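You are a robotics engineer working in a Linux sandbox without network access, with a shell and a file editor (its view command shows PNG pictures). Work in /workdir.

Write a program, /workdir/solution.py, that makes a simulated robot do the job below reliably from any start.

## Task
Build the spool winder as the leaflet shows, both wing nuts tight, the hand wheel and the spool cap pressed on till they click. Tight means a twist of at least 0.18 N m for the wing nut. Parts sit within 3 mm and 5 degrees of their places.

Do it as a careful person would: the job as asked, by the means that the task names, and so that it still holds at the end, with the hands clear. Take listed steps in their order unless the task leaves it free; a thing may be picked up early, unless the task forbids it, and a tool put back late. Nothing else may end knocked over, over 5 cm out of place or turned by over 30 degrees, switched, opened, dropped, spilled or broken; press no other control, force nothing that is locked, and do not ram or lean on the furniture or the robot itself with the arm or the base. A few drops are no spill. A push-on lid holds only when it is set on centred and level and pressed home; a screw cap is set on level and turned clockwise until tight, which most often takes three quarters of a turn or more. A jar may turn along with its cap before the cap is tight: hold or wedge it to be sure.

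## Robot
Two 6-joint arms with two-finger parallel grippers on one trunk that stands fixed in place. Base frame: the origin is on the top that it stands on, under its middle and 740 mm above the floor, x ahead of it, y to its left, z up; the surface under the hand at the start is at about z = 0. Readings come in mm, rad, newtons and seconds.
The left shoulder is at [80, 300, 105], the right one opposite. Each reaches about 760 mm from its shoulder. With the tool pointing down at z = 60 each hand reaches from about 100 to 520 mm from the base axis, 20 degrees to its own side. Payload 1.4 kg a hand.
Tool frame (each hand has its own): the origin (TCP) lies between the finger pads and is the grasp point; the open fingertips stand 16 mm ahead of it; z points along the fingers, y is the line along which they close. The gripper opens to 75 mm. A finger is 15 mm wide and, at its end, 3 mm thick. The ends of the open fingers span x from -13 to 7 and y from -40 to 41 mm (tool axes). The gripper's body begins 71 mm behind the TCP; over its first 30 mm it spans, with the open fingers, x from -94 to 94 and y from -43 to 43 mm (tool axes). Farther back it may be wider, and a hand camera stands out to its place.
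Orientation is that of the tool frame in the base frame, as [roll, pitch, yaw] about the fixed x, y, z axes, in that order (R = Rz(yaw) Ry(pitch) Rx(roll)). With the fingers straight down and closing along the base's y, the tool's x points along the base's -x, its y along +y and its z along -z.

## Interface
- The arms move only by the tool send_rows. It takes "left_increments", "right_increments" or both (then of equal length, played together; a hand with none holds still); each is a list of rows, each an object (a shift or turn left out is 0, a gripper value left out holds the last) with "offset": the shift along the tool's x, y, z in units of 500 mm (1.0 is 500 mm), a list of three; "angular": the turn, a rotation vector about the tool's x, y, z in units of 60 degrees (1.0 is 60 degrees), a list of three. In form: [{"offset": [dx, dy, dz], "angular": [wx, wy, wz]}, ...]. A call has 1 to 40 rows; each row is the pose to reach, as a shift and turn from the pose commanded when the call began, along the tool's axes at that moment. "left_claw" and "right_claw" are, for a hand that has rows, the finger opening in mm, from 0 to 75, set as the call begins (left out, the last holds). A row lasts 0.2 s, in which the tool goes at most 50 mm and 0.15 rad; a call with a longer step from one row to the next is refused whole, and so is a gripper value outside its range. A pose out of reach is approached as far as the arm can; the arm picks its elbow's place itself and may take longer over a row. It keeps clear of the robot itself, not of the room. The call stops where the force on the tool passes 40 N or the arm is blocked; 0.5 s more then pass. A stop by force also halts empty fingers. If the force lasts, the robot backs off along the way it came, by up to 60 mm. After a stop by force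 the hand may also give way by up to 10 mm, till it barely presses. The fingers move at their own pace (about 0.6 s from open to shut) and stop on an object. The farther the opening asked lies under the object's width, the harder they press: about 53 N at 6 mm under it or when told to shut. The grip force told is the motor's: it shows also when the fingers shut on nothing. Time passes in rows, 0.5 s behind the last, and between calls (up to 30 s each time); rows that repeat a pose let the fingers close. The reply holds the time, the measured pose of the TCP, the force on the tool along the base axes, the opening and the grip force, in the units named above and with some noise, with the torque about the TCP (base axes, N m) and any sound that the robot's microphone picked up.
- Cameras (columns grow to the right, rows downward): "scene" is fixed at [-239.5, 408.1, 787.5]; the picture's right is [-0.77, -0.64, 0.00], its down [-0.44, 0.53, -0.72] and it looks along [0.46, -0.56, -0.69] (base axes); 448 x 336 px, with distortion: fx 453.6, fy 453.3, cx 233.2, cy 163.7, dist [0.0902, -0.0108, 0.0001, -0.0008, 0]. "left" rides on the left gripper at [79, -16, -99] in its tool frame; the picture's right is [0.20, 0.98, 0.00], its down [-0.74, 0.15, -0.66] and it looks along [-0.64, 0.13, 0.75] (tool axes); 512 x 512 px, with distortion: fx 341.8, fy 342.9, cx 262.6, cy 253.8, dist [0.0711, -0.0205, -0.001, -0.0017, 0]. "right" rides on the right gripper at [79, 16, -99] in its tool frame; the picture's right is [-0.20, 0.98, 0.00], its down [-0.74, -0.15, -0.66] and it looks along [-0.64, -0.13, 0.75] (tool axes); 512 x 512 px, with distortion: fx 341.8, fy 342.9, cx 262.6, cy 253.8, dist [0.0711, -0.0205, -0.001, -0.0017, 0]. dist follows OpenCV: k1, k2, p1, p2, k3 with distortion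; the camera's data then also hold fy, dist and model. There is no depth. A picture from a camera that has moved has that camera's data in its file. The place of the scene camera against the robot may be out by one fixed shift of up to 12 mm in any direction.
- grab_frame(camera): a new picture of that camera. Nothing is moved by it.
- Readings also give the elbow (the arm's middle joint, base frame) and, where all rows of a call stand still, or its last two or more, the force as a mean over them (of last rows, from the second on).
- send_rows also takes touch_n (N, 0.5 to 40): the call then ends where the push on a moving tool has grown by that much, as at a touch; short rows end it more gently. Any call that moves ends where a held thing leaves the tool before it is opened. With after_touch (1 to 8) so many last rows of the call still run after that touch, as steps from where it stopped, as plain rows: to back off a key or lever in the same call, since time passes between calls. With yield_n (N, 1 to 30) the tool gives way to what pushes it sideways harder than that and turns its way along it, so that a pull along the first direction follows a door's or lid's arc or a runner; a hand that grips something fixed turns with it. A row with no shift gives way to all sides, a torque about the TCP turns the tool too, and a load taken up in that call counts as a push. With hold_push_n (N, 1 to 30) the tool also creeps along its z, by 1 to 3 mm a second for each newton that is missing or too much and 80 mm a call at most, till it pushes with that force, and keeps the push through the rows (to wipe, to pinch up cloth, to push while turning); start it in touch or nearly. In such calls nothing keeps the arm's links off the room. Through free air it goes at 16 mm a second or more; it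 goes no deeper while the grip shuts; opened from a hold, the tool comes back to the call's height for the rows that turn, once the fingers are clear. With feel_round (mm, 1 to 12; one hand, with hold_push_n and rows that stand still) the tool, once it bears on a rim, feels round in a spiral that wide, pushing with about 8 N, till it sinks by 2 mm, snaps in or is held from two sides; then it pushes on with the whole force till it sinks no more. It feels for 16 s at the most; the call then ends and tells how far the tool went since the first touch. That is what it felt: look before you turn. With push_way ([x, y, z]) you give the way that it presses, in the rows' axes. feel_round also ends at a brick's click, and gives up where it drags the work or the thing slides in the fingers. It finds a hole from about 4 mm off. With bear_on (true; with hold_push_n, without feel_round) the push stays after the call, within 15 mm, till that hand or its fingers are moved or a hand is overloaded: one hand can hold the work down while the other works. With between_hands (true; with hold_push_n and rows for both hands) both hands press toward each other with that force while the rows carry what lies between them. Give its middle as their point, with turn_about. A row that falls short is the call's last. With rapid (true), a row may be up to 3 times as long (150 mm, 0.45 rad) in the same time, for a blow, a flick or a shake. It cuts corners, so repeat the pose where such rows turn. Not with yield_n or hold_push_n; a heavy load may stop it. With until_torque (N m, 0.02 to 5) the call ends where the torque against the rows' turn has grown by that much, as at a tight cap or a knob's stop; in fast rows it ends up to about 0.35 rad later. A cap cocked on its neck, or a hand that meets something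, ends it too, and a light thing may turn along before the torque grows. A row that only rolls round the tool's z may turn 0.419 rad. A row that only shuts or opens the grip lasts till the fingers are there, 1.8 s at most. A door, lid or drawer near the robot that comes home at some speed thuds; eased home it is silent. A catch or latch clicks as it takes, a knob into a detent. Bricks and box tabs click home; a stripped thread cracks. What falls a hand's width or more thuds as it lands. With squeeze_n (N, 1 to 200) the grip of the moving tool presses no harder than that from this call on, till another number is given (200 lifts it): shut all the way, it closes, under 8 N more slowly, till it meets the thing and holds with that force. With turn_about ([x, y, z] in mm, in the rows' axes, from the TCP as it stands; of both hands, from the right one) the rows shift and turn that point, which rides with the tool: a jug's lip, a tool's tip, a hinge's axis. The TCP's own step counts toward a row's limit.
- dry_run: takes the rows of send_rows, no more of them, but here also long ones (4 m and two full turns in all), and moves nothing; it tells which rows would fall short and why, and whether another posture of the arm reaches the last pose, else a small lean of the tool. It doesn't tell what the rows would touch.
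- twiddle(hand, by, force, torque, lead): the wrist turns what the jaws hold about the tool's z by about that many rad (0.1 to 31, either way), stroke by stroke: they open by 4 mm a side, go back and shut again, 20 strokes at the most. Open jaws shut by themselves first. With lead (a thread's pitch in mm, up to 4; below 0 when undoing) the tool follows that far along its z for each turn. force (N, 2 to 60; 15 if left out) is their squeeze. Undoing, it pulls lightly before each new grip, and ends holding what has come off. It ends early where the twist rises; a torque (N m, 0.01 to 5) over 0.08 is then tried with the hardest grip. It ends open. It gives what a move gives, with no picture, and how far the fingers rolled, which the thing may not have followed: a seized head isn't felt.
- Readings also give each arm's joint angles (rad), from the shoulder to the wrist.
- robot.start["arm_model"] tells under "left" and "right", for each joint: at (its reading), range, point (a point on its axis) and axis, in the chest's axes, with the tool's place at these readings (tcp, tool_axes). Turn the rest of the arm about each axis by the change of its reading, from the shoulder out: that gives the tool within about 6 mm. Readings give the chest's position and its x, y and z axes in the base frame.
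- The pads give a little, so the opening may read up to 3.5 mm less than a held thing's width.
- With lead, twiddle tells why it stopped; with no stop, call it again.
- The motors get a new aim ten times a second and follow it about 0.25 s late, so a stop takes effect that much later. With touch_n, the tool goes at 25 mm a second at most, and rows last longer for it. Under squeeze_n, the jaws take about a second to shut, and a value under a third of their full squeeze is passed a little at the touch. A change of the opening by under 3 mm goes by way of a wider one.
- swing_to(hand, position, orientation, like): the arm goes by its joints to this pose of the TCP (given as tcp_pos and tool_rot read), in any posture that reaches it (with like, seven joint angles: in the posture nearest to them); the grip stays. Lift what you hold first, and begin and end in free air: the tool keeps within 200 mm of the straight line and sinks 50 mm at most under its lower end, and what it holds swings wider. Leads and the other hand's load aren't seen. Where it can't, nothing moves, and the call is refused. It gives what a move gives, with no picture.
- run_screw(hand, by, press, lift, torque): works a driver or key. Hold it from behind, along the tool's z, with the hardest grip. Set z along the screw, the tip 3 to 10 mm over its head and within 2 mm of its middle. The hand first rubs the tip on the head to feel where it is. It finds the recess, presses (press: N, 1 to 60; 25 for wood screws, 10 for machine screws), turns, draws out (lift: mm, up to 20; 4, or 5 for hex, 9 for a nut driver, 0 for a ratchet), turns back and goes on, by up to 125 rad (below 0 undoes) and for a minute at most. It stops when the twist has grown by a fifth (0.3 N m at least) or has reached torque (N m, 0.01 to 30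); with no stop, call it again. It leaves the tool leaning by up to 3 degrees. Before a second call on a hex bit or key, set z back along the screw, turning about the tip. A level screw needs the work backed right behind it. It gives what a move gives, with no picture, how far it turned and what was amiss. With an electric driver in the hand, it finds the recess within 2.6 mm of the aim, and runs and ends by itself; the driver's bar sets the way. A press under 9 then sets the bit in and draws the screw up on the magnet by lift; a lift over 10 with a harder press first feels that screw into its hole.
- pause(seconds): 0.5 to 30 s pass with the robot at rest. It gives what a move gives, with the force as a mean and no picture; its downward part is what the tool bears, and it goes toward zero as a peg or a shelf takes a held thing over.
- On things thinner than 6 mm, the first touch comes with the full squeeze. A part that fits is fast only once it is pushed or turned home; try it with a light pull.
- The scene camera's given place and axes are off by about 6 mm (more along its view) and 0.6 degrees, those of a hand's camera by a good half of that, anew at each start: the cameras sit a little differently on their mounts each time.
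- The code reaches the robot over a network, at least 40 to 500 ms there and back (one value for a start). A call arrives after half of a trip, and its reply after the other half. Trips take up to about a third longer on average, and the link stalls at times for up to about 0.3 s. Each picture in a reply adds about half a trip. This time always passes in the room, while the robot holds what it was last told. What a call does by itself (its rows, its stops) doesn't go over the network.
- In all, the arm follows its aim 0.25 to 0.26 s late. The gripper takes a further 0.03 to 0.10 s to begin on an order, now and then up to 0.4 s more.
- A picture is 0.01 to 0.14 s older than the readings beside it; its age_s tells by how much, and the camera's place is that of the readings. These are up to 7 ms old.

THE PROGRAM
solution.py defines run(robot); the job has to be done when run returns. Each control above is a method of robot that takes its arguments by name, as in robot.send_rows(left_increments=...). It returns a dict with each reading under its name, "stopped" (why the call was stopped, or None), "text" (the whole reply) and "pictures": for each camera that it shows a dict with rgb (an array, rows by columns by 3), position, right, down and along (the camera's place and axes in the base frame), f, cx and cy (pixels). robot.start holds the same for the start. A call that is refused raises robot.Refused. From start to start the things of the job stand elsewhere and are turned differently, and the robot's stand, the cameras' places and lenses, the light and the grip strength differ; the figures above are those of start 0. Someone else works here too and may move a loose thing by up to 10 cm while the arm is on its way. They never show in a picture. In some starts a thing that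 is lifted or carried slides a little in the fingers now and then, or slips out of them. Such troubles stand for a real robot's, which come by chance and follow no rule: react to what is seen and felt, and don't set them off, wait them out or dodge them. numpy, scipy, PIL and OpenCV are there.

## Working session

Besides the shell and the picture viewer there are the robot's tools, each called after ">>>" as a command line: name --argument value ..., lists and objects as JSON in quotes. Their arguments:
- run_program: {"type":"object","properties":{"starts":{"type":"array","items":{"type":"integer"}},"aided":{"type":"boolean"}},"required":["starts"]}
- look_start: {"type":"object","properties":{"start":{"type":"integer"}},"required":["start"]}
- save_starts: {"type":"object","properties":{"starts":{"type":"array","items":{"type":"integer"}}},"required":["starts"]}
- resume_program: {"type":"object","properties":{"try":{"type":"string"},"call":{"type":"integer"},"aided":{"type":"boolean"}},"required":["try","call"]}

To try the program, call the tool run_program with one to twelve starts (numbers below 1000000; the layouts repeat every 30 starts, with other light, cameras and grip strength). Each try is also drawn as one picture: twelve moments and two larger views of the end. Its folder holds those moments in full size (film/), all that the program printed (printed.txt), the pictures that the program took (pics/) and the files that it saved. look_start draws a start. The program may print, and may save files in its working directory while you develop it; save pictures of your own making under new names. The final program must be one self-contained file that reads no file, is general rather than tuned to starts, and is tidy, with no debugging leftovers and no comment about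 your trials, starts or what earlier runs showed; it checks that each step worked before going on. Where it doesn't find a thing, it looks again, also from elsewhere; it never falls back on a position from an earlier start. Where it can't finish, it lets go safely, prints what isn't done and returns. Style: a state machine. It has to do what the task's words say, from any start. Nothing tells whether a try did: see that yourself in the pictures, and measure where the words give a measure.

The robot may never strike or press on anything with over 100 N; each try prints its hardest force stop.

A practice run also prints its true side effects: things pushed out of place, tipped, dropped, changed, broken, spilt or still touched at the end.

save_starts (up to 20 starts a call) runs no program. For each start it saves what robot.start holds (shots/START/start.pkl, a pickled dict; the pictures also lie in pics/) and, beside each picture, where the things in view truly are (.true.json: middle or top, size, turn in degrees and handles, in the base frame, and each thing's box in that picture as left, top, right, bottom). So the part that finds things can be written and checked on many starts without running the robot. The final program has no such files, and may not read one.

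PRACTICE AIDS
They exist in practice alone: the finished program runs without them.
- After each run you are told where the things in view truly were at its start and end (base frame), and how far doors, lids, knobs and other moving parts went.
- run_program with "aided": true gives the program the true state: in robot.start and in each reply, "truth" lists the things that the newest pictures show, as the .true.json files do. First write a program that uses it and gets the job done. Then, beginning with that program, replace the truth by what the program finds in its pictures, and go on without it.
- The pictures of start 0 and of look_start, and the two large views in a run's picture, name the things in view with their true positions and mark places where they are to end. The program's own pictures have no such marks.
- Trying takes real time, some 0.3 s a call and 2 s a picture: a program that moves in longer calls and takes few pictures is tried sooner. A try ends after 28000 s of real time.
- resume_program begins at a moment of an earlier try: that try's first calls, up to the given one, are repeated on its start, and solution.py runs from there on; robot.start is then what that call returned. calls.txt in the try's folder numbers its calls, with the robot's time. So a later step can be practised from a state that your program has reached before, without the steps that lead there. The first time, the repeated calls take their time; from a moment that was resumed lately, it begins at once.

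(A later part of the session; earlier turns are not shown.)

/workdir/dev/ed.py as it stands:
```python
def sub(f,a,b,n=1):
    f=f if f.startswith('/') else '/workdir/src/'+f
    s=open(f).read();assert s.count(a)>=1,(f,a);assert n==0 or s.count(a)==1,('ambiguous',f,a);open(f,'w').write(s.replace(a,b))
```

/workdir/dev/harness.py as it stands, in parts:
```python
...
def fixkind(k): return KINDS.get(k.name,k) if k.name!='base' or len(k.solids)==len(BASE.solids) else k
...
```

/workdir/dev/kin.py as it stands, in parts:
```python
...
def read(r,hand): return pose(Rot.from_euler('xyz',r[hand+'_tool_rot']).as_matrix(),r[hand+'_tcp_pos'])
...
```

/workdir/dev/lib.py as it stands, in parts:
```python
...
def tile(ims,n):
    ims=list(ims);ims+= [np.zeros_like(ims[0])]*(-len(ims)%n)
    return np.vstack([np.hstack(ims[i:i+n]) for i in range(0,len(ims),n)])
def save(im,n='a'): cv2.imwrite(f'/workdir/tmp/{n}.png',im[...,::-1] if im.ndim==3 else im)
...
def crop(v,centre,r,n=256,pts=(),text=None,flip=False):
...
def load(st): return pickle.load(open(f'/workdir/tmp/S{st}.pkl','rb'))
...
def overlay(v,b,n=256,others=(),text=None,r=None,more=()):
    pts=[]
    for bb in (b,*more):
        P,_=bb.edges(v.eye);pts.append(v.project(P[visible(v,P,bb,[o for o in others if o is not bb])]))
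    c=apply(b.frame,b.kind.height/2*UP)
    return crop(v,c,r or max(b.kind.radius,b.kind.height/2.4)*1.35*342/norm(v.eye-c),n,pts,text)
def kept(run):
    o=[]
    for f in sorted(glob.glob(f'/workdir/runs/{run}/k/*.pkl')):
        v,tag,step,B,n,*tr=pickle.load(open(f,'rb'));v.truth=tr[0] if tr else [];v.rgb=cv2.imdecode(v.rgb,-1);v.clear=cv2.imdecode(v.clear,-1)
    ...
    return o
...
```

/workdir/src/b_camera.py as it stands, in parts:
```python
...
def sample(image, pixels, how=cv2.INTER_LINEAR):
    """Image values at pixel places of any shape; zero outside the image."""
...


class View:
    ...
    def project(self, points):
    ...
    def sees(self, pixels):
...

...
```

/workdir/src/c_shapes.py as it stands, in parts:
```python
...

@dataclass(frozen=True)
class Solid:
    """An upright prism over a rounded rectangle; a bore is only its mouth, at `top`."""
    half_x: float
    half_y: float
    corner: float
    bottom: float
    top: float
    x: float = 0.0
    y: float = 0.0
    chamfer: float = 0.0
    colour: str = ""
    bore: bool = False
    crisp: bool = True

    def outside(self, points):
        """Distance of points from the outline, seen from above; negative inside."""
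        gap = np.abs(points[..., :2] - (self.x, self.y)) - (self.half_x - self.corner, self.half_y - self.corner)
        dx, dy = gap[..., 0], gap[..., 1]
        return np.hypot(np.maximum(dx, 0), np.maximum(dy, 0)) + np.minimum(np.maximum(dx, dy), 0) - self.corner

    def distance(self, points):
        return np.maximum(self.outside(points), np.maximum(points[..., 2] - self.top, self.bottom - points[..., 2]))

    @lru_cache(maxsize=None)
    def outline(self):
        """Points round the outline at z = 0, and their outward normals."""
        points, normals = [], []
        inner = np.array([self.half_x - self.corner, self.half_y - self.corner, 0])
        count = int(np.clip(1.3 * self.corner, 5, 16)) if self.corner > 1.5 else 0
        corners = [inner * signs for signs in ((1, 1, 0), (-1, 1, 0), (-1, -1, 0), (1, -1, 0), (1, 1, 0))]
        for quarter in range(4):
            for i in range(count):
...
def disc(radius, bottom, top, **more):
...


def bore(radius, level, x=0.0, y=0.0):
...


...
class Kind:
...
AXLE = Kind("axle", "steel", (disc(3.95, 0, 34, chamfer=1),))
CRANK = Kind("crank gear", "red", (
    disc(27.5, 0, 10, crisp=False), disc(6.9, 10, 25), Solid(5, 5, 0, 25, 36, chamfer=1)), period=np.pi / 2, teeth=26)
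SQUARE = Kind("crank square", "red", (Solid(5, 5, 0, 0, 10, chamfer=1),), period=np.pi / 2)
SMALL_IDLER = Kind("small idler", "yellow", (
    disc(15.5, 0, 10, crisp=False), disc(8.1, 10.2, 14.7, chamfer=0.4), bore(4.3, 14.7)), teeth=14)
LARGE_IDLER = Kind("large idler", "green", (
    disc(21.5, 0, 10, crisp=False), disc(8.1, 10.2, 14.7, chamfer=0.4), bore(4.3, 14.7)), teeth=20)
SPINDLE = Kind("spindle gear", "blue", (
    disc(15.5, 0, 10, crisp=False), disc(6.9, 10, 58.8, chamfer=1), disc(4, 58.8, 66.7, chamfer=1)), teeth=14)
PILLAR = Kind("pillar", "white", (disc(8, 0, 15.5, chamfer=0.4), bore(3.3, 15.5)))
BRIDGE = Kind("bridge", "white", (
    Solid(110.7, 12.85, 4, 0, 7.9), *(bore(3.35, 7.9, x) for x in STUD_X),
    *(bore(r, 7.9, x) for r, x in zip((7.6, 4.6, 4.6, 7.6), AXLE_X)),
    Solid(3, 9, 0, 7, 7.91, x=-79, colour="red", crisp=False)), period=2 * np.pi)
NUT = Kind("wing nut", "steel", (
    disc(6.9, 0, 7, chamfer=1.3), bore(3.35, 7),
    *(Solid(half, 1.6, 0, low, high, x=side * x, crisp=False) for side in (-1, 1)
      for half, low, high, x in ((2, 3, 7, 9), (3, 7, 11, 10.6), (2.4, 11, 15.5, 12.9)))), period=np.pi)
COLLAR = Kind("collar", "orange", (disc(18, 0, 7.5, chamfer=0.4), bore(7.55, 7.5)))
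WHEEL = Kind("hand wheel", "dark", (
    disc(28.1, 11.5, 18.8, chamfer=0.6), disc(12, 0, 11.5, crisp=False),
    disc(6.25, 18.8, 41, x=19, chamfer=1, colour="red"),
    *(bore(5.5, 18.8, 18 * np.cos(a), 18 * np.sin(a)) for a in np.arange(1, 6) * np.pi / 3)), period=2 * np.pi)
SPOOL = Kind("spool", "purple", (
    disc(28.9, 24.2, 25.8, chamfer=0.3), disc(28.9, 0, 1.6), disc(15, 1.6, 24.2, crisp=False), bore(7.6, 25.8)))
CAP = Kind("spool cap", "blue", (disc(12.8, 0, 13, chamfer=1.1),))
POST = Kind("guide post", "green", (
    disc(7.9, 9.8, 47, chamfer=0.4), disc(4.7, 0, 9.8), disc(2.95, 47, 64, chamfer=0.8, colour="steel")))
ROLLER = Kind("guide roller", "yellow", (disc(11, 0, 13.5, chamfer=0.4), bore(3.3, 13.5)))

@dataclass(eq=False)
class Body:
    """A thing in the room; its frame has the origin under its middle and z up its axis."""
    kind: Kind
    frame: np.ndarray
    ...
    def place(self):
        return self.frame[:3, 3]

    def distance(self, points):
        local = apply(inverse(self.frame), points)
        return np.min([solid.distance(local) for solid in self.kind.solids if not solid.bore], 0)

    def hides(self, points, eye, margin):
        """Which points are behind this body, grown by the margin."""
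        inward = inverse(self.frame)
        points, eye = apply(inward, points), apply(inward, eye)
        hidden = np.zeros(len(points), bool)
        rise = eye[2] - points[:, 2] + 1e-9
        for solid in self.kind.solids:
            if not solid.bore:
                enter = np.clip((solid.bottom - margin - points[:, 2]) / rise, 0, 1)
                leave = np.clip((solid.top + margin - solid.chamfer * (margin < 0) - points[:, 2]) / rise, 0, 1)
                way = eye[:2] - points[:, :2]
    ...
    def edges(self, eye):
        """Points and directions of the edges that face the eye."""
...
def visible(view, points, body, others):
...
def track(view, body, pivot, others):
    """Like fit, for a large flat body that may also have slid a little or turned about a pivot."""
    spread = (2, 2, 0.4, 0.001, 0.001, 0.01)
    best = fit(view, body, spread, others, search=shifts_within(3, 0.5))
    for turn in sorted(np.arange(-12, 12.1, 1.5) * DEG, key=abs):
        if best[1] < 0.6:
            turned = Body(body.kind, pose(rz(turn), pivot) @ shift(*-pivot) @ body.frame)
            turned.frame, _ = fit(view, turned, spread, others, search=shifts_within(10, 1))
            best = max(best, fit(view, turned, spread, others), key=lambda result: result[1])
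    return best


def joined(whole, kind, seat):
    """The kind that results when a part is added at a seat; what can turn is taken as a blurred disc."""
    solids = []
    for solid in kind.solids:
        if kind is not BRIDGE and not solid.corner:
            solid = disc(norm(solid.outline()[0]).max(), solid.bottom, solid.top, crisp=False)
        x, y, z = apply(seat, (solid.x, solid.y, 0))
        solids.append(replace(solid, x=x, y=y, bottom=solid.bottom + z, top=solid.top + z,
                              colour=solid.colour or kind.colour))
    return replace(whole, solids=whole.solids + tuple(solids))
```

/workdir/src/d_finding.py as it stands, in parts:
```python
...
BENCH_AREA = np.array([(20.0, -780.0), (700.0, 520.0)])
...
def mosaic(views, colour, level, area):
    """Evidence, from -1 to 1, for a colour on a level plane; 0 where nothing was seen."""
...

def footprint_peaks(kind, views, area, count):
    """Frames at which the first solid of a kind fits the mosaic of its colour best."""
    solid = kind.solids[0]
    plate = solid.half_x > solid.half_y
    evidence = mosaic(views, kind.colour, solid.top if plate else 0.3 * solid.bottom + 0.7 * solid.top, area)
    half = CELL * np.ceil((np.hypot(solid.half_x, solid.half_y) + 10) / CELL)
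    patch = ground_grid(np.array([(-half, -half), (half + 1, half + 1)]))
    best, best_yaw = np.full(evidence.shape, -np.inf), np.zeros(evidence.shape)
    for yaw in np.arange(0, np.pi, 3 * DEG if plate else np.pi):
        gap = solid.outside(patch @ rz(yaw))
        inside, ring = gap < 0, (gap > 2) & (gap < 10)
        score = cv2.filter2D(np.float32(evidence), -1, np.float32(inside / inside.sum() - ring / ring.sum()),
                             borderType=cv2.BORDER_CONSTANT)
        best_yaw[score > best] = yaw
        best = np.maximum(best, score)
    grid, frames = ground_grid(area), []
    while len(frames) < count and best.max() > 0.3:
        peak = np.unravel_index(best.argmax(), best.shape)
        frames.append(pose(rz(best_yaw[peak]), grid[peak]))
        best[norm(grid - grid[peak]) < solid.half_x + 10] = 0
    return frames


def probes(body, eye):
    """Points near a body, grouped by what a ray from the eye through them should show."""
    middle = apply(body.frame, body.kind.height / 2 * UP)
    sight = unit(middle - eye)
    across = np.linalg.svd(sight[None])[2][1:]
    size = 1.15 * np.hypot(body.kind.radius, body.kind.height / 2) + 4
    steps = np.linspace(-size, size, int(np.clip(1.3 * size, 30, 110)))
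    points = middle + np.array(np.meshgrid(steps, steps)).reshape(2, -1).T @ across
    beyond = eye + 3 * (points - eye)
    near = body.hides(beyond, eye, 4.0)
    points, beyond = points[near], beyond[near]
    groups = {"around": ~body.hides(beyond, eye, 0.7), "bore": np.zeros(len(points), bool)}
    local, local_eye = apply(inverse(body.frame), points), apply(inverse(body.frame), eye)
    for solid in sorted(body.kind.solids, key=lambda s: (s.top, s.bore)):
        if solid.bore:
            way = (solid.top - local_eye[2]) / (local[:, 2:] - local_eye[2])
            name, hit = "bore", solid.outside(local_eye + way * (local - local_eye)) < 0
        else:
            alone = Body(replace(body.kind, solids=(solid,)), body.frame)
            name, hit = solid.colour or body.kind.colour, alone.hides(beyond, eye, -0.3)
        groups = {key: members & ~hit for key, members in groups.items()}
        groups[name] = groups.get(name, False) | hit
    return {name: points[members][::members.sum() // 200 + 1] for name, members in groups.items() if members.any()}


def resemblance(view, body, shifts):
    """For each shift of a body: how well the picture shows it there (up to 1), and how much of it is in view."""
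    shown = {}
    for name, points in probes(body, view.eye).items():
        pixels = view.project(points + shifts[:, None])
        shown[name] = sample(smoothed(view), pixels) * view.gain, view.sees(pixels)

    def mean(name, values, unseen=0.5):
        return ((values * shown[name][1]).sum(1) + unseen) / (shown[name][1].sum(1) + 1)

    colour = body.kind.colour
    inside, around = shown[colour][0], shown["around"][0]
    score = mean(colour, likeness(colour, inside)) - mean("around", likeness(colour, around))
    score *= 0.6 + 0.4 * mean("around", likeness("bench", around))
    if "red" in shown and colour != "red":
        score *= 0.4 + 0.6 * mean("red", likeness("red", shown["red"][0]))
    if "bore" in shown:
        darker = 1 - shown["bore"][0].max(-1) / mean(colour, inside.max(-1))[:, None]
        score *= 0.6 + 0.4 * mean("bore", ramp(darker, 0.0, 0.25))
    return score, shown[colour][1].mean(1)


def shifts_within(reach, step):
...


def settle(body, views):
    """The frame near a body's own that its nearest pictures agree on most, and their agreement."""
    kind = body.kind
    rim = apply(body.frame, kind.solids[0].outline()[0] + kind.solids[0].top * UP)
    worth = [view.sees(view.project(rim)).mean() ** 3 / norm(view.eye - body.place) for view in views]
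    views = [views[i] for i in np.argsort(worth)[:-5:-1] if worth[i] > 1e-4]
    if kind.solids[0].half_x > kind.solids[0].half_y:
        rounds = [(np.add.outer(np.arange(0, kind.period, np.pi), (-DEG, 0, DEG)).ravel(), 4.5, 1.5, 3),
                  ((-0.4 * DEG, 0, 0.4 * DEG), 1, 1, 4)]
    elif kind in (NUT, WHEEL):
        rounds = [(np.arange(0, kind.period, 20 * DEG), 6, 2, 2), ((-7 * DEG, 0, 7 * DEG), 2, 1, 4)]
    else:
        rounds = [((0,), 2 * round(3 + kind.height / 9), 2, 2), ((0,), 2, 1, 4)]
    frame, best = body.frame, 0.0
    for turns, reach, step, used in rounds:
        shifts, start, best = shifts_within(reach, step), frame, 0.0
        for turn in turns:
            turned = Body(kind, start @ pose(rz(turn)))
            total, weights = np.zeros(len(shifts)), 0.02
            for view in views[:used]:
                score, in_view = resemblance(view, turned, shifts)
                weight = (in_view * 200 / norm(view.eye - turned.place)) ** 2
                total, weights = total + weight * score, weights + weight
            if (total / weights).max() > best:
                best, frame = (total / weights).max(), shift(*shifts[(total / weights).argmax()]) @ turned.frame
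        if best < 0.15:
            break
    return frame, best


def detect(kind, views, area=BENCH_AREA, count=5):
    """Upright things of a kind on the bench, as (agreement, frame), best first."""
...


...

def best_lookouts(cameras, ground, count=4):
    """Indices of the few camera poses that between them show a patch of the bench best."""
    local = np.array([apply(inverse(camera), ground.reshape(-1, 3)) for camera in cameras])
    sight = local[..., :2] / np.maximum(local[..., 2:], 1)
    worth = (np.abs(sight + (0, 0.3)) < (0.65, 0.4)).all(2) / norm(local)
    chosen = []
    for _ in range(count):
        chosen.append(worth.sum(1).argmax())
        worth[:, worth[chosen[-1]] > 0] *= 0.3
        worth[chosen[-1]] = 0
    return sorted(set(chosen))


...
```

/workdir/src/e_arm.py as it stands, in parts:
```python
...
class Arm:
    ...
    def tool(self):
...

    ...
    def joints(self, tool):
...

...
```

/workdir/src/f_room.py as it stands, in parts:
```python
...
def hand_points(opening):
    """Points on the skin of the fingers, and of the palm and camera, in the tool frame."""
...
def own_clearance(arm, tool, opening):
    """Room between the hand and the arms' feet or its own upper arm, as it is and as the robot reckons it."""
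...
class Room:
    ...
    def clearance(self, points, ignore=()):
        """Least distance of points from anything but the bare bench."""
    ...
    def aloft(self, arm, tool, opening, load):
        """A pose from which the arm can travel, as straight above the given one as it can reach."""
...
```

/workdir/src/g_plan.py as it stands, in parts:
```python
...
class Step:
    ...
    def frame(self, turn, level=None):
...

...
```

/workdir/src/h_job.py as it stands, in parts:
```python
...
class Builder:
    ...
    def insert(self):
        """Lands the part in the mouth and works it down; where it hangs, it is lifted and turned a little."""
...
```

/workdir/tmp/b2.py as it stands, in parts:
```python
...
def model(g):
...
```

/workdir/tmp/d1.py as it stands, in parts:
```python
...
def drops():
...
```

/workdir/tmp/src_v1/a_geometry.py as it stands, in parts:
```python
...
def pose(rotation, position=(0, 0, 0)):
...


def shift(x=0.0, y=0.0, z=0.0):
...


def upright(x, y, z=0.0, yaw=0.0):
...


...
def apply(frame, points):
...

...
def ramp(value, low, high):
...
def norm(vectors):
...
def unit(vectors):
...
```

View /workdir/tmp/a.png

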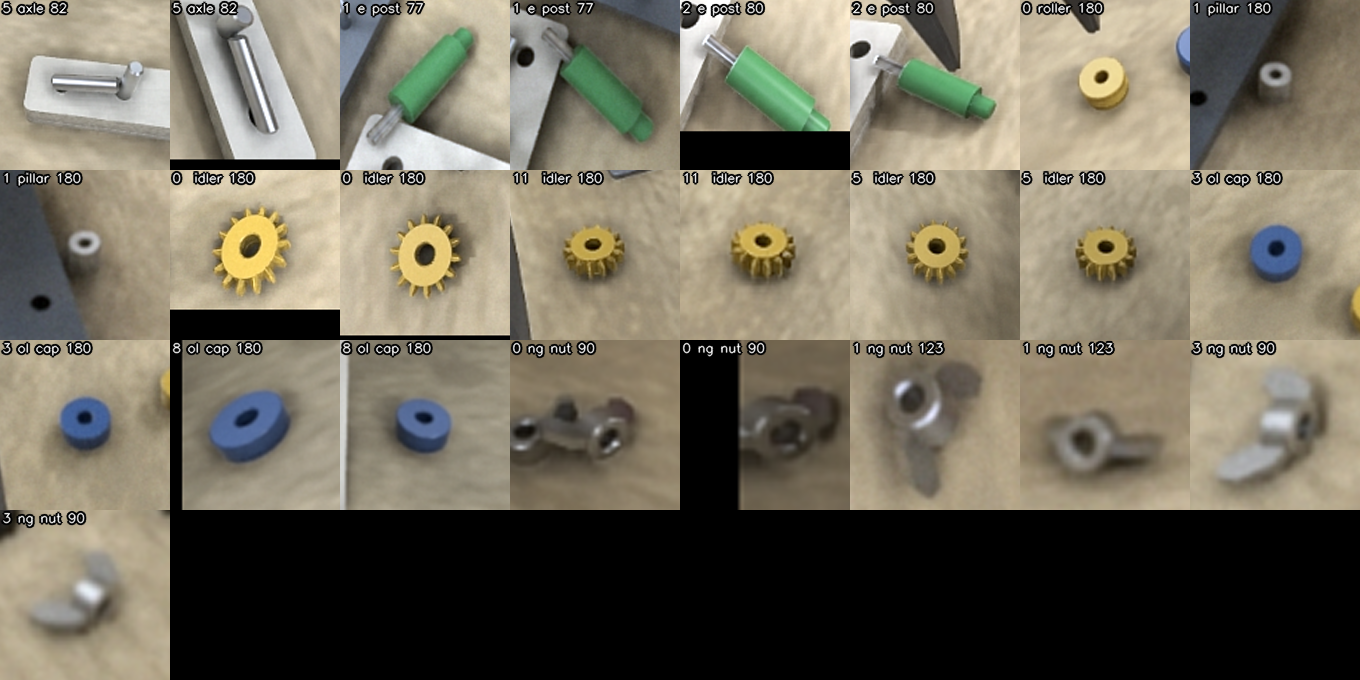

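```bash
cd /workdir
cat > tmp/y1.py <<'E'
import sys;sys.path.insert(0,'/workdir/dev')
from lib import *
import harness
class FA(Arm):
    def __init__(s,d): s.__dict__.update(d)
def cp(pat):
    n,_,d=pickle.load(open(sorted(glob.glob('/workdir/runs/'+pat))[0],'rb'));d['arms']={a['hand']:FA(a) for a in d['arms']};d['arm']=d['arms'][d['arm']]
    for x in d['room'].bodies+[v for v in d.values() if isinstance(v,Body)]: x.kind=harness.fixkind(x.kind)
    return type('o',(),d)
if __name__=='__main__':
    b=cp('022_start11/cp_*recover*');a=b.arm;T=shift(z=40)@b.part.frame@b.grasp;P=np.vstack(hand_points(44));print(b.part.kind.name,T[:3,3],a.tool[:3,3])
    s,e=(b.room.aloft(a,t,44,np.zeros((0,3))) for t in (a.tool,T));print(s[:3,3],e[:3,3],a.joints(s),a.joints(e))
    print([(round(b.room.clearance(apply(t,P))),round(own_clearance(a,t,44))) for t in [a.model.tool(q) for q in np.linspace(a.joints(s),a.joints(e),12)]])
    b=cp('020_start19/cp_*recover*');V=[v for v,tag,*_ in kept('020_start19') if tag=='search'][:30];print([t for t in V[0].truth+V[1].truth if 'base' in t['name']][:1],b.base.place)
    print(detect(b.base.kind,V[:4],count=2)[:1],detect(BASE,V[:4],count=2)[:1]);f=detect(b.base.kind,V[:4],count=2)[0][1]
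    save(tile([overlay(v,Body(b.base.kind,f),300) for v in V[:4]],4))
E
python tmp/y1.py
```

```text
wing nut [143.7  104.    58.71] [ 110.38 -143.03  158.52]
[ 110.38 -143.03  158.52] [143.7  104.   116.89] [ 1.22 -0.31  1.93  1.43  1.57  0.  ] [1.32 0.58 1.06 1.45 1.73 1.27]
[(50, 40), (50, 55), (50, 72), (50, 90), (50, 108), (33, 127), (4, 146), (-12, 139), (2, 127), (8, 107), (15, 89), (40, 71)]
[{'name': 'winder base', 'centre': [128.0, -190.0, 23.0], 'size': [230.0, 108.0, 45.0], 'yaw': 99.0, 'tilt': 0, 'foot_top_z': [0.0, 45.0]}] [184.28 -49.9   -0.6 ]
[(np.float64(0.6310209480449733), array([[  -0.15,   -0.99,    0.  ,  127.5 ],
       [   0.99,   -0.15,    0.  , -191.5 ],
       [   0.  ,    0.  ,    1.  ,    0.  ],
       [   0.  ,    0.  ,    0.  ,    1.  ]]))] [(np.float64(0.5551805530452373), array([[   0.18,    0.98,    0.  ,  127.5 ],
       [  -0.98,    0.18,    0.  , -186.  ],
       [   0.  ,    0.  ,    1.  ,    0.  ],
       [   0.  ,    0.  ,    0.  ,    1.  ]]))]
```

View /workdir/tmp/a.png

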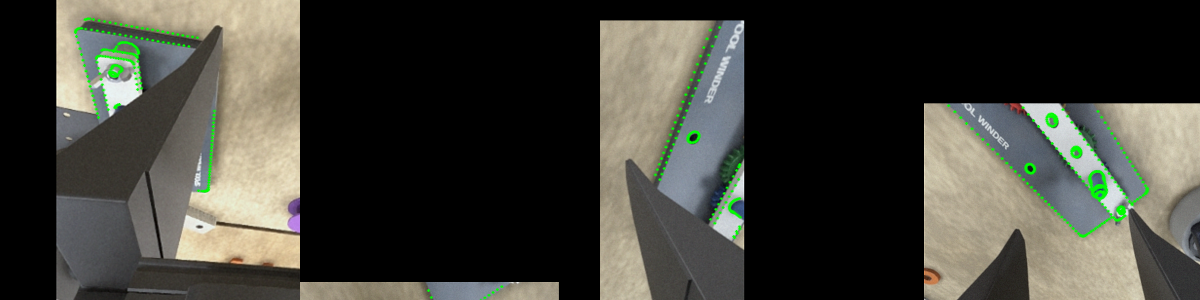

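```bash
cd /workdir; cp -r src tmp/src_020; python - <<'E'
import sys;sys.path.insert(0,'dev')
from ed import sub
c='c_shapes.py'
sub(c,'''SQUARE = Kind("crank square", "red", (Solid(5, 5, 0, 0, 10, chamfer=1),), period=np.pi / 2)
''','')
sub(c,'''disc(6.9, 10, 25), Solid(5, 5, 0, 25, 36, chamfer=1)), period=np.pi / 2, teeth=26)''','''disc(6.9, 10, 25), Solid(4.6, 4.6, 0, 25, 36, chamfer=0.4)),
    period=np.pi / 2, teeth=26)''')
sub(c,'bore(4.3, 14.7))','bore(4.3, 14.7), bore(4.3, 0))',0)
sub(c,'(disc(12.8, 0, 13, chamfer=1.1),)','(disc(12.8, 0, 13, chamfer=1.1), bore(4.3, 0))')
sub(c,'''    disc(6.9, 0, 7, chamfer=1.3), bore(3.35, 7),''','''    disc(6.9, 0, 7, chamfer=1.3), bore(3.35, 7), bore(3.35, 0),''')
sub(c,'''

@dataclass(eq=False)
class Body:''','''

@dataclass(frozen=True)
class Fall:
    """How a part may lie after a fall, and its width at the level where the fingers then take it.

    `rests` gives, for each lean in degrees, a lean at which it can be let go to come to rest more upright.
    """
    rests: dict
    width: float
    level: float
    roll: float = 0.0


FALLS = {AXLE: Fall({90: 0}, 8, 21), CRANK: Fall({131: 50}, 55, 5), SPINDLE: Fall({100: 15}, 14, 27),
         SMALL_IDLER: Fall({90: 20, 180: 92}, 31, 5), LARGE_IDLER: Fall({90: 20, 180: 91}, 43, 5),
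         PILLAR: Fall({90: 12}, 16, 8), NUT: Fall({90: 8, 123: 33}, 30, 13, np.pi / 2), COLLAR: Fall({90: 20}, 36, 4),
         WHEEL: Fall({152: 58}, 56, 15, np.pi), SPOOL: Fall({90: 20}, 58, 22), CAP: Fall({90: 15, 180: 93}, 26, 7),
         POST: Fall({90: 0}, 16, 30), ROLLER: Fall({90: 15}, 22, 7)}


@lru_cache(maxsize=None)
def lying(kind, lean):
    """The frame of a part that leans towards x by so many degrees and touches the bench, its middle over the origin."""
    if not lean:
        return np.eye(4)
    axes = ry(lean * DEG) @ rz(FALLS[kind].roll)
    return pose(axes, (-kind.height / 2 * axes[0, 2], 0, -(kind.skin @ axes[2]).min()))


@dataclass(eq=False)
class Body:''')
sub(c,'''        return self.frame[:3, 3]

''','''        return self.frame[:3, 3]

    @property
    def middle(self):
        return apply(self.frame, self.kind.height / 2 * UP)

    @property
    def lean(self):
        """The lean at which it rests, in degrees."""
        rests = (0, *FALLS[self.kind].rests) if self.kind in FALLS else (0,)
        return min(rests, key=lambda lean: abs(np.cos(lean * DEG) - self.frame[2, 2]))

    def turned(self, turn, pivot):
        return Body(self.kind, pose(rz(turn), pivot) @ shift(*-pivot) @ self.frame)

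''')
sub(c,'''Body(body.kind, pose(rz(turn), pivot) @ shift(*-pivot) @ body.frame)''','body.turned(turn, pivot)')
sub(c,'''        if kind is not BRIDGE and not solid.corner:''','''        if solid.bore and not solid.top:
            continue
        if kind is not BRIDGE and not solid.corner:''')
d='d_finding.py'
sub(d,'''def footprint_peaks(kind, views, area, count):
    """Frames at which the first solid of a kind fits the mosaic of its colour best."""
    solid = kind.solids[0]
    plate = solid.half_x > solid.half_y
    evidence = mosaic(views, kind.colour, solid.top if plate else 0.3 * solid.bottom + 0.7 * solid.top, area)
''','''def footprint_peaks(solid, colour, views, area, count):
    """Frames on the bench at which a solid fits the mosaic of a colour best."""
    plate = solid.half_x > 50
    evidence = mosaic(views, colour, solid.top if plate else 0.3 * solid.bottom + 0.7 * solid.top, area)
''')
sub(d,'np.arange(0, np.pi, 3 * DEG if plate else np.pi)','np.arange(0, 180, 3 if plate else 15 if solid.half_x != solid.half_y else 180) * DEG')
sub(d,'''    middle = apply(body.frame, body.kind.height / 2 * UP)
    sight = unit(middle - eye)
    across = np.linalg.svd(sight[None])[2][1:]
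''','''    across = np.linalg.svd((body.middle - eye)[None])[2][1:]
''')
sub(d,'points = middle + np','points = body.middle + np')
sub(d,'''key=lambda s: (s.top, s.bore)):
        if solid.bore:
            way = (solid.top - local_eye[2]) / (local[:, 2:] - local_eye[2])
            name, hit = "bore", solid.outside(local_eye + way * (local - local_eye)) < 0
''','''key=lambda s: (s.bore, s.top)):
        if solid.bore:
            mouth = local_eye + (solid.top - local_eye[2]) / (local[:, 2:] - local_eye[2]) * (local - local_eye)
            name, hit = "bore", solid.outside(mouth) < 0
            hit[hit] = ~body.hides(apply(body.frame, mouth[hit]), eye, -0.3)
''')
sub(d,'''    if "bore" in shown:
        darker = 1 - shown["bore"][0].max(-1) / mean(colour, inside.max(-1))[:, None]
        score *= 0.6 + 0.4 * mean("bore", ramp(darker, 0.0, 0.25))
''','''    if "bore" in shown:
        darker = 1 - shown["bore"][0].max(-1) / mean(colour, inside.max(-1))[:, None]
        score *= 0.6 + 0.55 * mean("bore", ramp(darker, 0.0, 0.25))
''')
s=open('src/'+d).read();a=s.index('def settle(');b=s.index('def best_lookouts')
open('src/'+d,'w').write(s[:a]+'''def settle(body, views, span=2 * np.pi):
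    """The frame near a body's own that its nearest pictures agree on most, and their agreement."""
    kind = body.kind
    rim = apply(body.frame, kind.solids[0].outline()[0] + kind.solids[0].top * UP)
    worth = [view.sees(view.project(rim)).mean() ** 3 / norm(view.eye - body.place) for view in views]
    views = [views[i] for i in np.argsort(worth)[:-5:-1] if worth[i] > 1e-4]
    if kind.solids[0].half_x > kind.solids[0].half_y:
        rounds = [(np.add.outer(np.arange(0, kind.period, np.pi), (-DEG, 0, DEG)).ravel(), 4.5, 1.5, 3),
                  ((-0.4 * DEG, 0, 0.4 * DEG), 1, 1, 4)]
    elif body.lean % 180:
        rounds = [(np.arange(-span / 2, span / 2, 15 * DEG), 2 * round(3 + kind.height / 9), 2, 2),
                  (np.arange(-8, 9, 4) * DEG, 2, 1, 4)]
    elif kind in (NUT, WHEEL):
        rounds = [(np.arange(0, kind.period, 20 * DEG), 6, 2, 2), ((-7 * DEG, 0, 7 * DEG), 2, 1, 4)]
    else:
        rounds = [((0,), 2 * round(3 + kind.height / 9), 2, 2), ((0,), 2, 1, 4)]
    frame, best = body.frame, 0.0
    for turns, reach, step, used in rounds:
        shifts, start, best = shifts_within(reach, step), Body(kind, frame), 0.0
        for turn in turns:
            turned = start.turned(turn, start.middle)
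            total, weights = np.zeros(len(shifts)), 0.02
            for view in views[:used]:
                score, in_view = resemblance(view, turned, shifts)
                weight = (in_view * 200 / norm(view.eye - turned.place)) ** 2
                total, weights = total + weight * score, weights + weight
            if (total / weights).max() > best:
                best, frame = (total / weights).max(), shift(*shifts[(total / weights).argmax()]) @ turned.frame
        if best < 0.15:
            break
    return frame, best


def detect(kind, lean, views, area, count):
    """Things of a kind that rest on the bench at a lean, as (agreement, body)."""
    footprint, rest = kind.solids[0], lying(kind, lean)
    if 0 < lean <= 100:
        footprint = Solid(kind.height / 2, FALLS[kind].width / 2, 2, 0, 1.5 * rest[2, 3])
    found = [settle(Body(kind, frame @ rest), views)
             for frame in footprint_peaks(footprint, kind.colour, views, area, count)]
    return [(score, Body(kind, frame)) for frame, score in found]


def take_stock(views, wanted, known, near, area=BENCH_AREA, leans=(0,)):
    """Bodies for a list of kinds, as far as the pictures show them; the farther from `near`, the less likely."""
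    hits = [(score - 0.25 * ramp(norm(body.place - near), 400, 800), body)
            for kind, lean in product(dict.fromkeys(wanted), leans)
            for score, body in detect(kind, lean, views, area, 8 * wanted.count(kind))]
    bodies = []
    for score, body in sorted(hits, key=lambda hit: -hit[0]):
        missing = wanted.count(body.kind) > sum(other.kind is body.kind for other in bodies)
        room = min(other.distance(body.middle * (1, 1, 0) + 3 * UP) for other in [*known, *bodies])
        if missing and score > 0.33 and room > min(8, body.kind.radius - 1):
            bodies.append(body)
    return bodies


def square_turn(view, top):
    """The turn, about a frame at its middle, of the plain top face of the crank's square end."""
    shifts, grid, light = shifts_within(2, 0.25), shifts_within(5.8, 0.4), view.light()
    inside = np.abs(grid).max(1) < 4.3
    face = np.median(sample(light, view.project(apply(top, shifts))), 0)
    alike = np.exp(-(norm(np.log((light + 0.01) / (face + 0.01))) / 0.3) ** 2)

    def match(turn):
        seen = sample(alike, view.project(apply(top, grid @ rz(turn).T + shifts[:, None])))
        return (seen[:, inside].mean(1) - seen[:, ~inside].mean(1)).max()

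    return max(np.arange(0, 90, 1.5) * DEG, key=match)


'''+s[b:])
E
cat > tmp/d2.py <<'E'
import sys;sys.path.insert(0,'/workdir/tmp')
from d1 import *
D=drops();ims=[];i=int(sys.argv[1])
for k in list(dict.fromkeys(d[1] for d in D))[i::2]:
    o=''
    for s,kk,p0,V,B,t in D:
        if kk is not k or not t: continue
        t0=time.process_time();c=np.array(t['centre'])
        F=take_stock(V,[k],B+ROBOT_PARTS,p0,p0[:2]+[[-140],[140]],(0,*FALLS[k].rests))
        if F: f=F[0];sc=settle(f,V,.5)[1];o+=f" {t['tilt']}>{f.lean} e{norm((f.middle-c)[:2]):.0f} {sc:.2f};"
        else: o+=f" {t['tilt']}>NONE(z{c[2]:.0f});"
        if t['tilt']>5 or not F or f.lean:
            vs=sorted([v for v in V if v.sees(v.project(c[None]))[0]],key=lambda v:norm(v.eye-c))
            for v in vs[:1]:
                P=f.edges(v.eye)[0] if F else np.zeros((1,3))
                ims+=[crop(v,c,max(k.radius,k.height/2)*1.5*342/norm(v.eye-c),150,text=f"{s} {t['tilt']}>{f.lean if F else None}",flip=True,pts=[v.project(P[visible(v,P,f,[])])] if F else [])]
    print(k.name,'%.1fs'%(time.process_time()-t0),o,flush=True)
save(tile(ims,10),f'b{i}')
E
(python tmp/d2.py 0 & python tmp/d2.py 1; wait); python -c "
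import cv2,numpy as np;cv2.imwrite('tmp/a.png',np.vstack([cv2.imread(f'tmp/b{i}.png') for i in (0,1)]))"
```

```text
crank gear 1.1s  0>0 e5 0.81; 0>0 e1 0.88; 0>0 e1 0.88; 0>0 e1 0.87; 0>0 e1 0.86; 0>0 e1 0.86; 0>0 e1 0.87; 0>0 e2 0.87;
spindle gear 5.9s  100>100 e1 0.72; 100>100 e3 0.58; 100>100 e1 0.73; 0>0 e1 0.75; 100>NONE(z11); 100>100 e2 0.78; 100>100 e2 0.72; 100>100 e1 0.75;
axle 2.8s  0>0 e125 0.46; 0>90 e104 0.42; 90>90 e3 0.46; 90>NONE(z18); 90>90 e1 0.76; 90>90 e2 0.83; 90>90 e3 0.89; 90>0 e149 0.46; 90>90 e1 0.90; 90>90 e1 0.90; 90>90 e2 0.75; 82>NONE(z19); 90>90 e1 0.85; 90>90 e1 0.79; 90>NONE(z18); 90>90 e1 0.36;
small idler 2.5s  180>180 e2 0.92; 0>0 e1 0.80; 180>180 e1 0.90; 0>0 e1 0.89; 0>0 e1 0.75; 180>180 e1 0.88; 0>90 e18 0.69; 180>90 e9 0.61;
pillar 2.3s  90>90 e1 0.94; 180>90 e5 0.60; 90>90 e1 0.95; 0>0 e1 0.87; 0>90 e4 0.73; 0>90 e311 0.35; 90>90 e1 0.96; 0>0 e1 0.93;
hand wheel 0.9s  0>0 e1 0.67; 0>0 e1 0.77; 0>0 e3 0.64; 152>NONE(z12);
wing nut 7.7s  90>NONE(z7); 123>123 e1 0.48; 90>90 e1 0.75; 90>90 e3 0.73; 0>0 e2 0.80; 0>0 e0 0.80;
spool cap 1.0s  0>0 e1 0.82; 180>180 e1 0.80; 180>180 e1 0.73;
guide roller 1.1s  180>90 e5 0.71; 90>90 e2 0.00; 0>0 e1 1.06; 90>90 e0 0.87; 0>0 e1 1.01; 0>0 e1 1.03; 0>90 e5 0.94;
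guide post 1.7s  0>0 e1 0.92; 77>90 e16 0.69; 90>90 e1 0.94; 80>90 e2 0.85; 90>90 e1 0.94; 0>0 e1 0.92; 90>90 e0 0.88;
```

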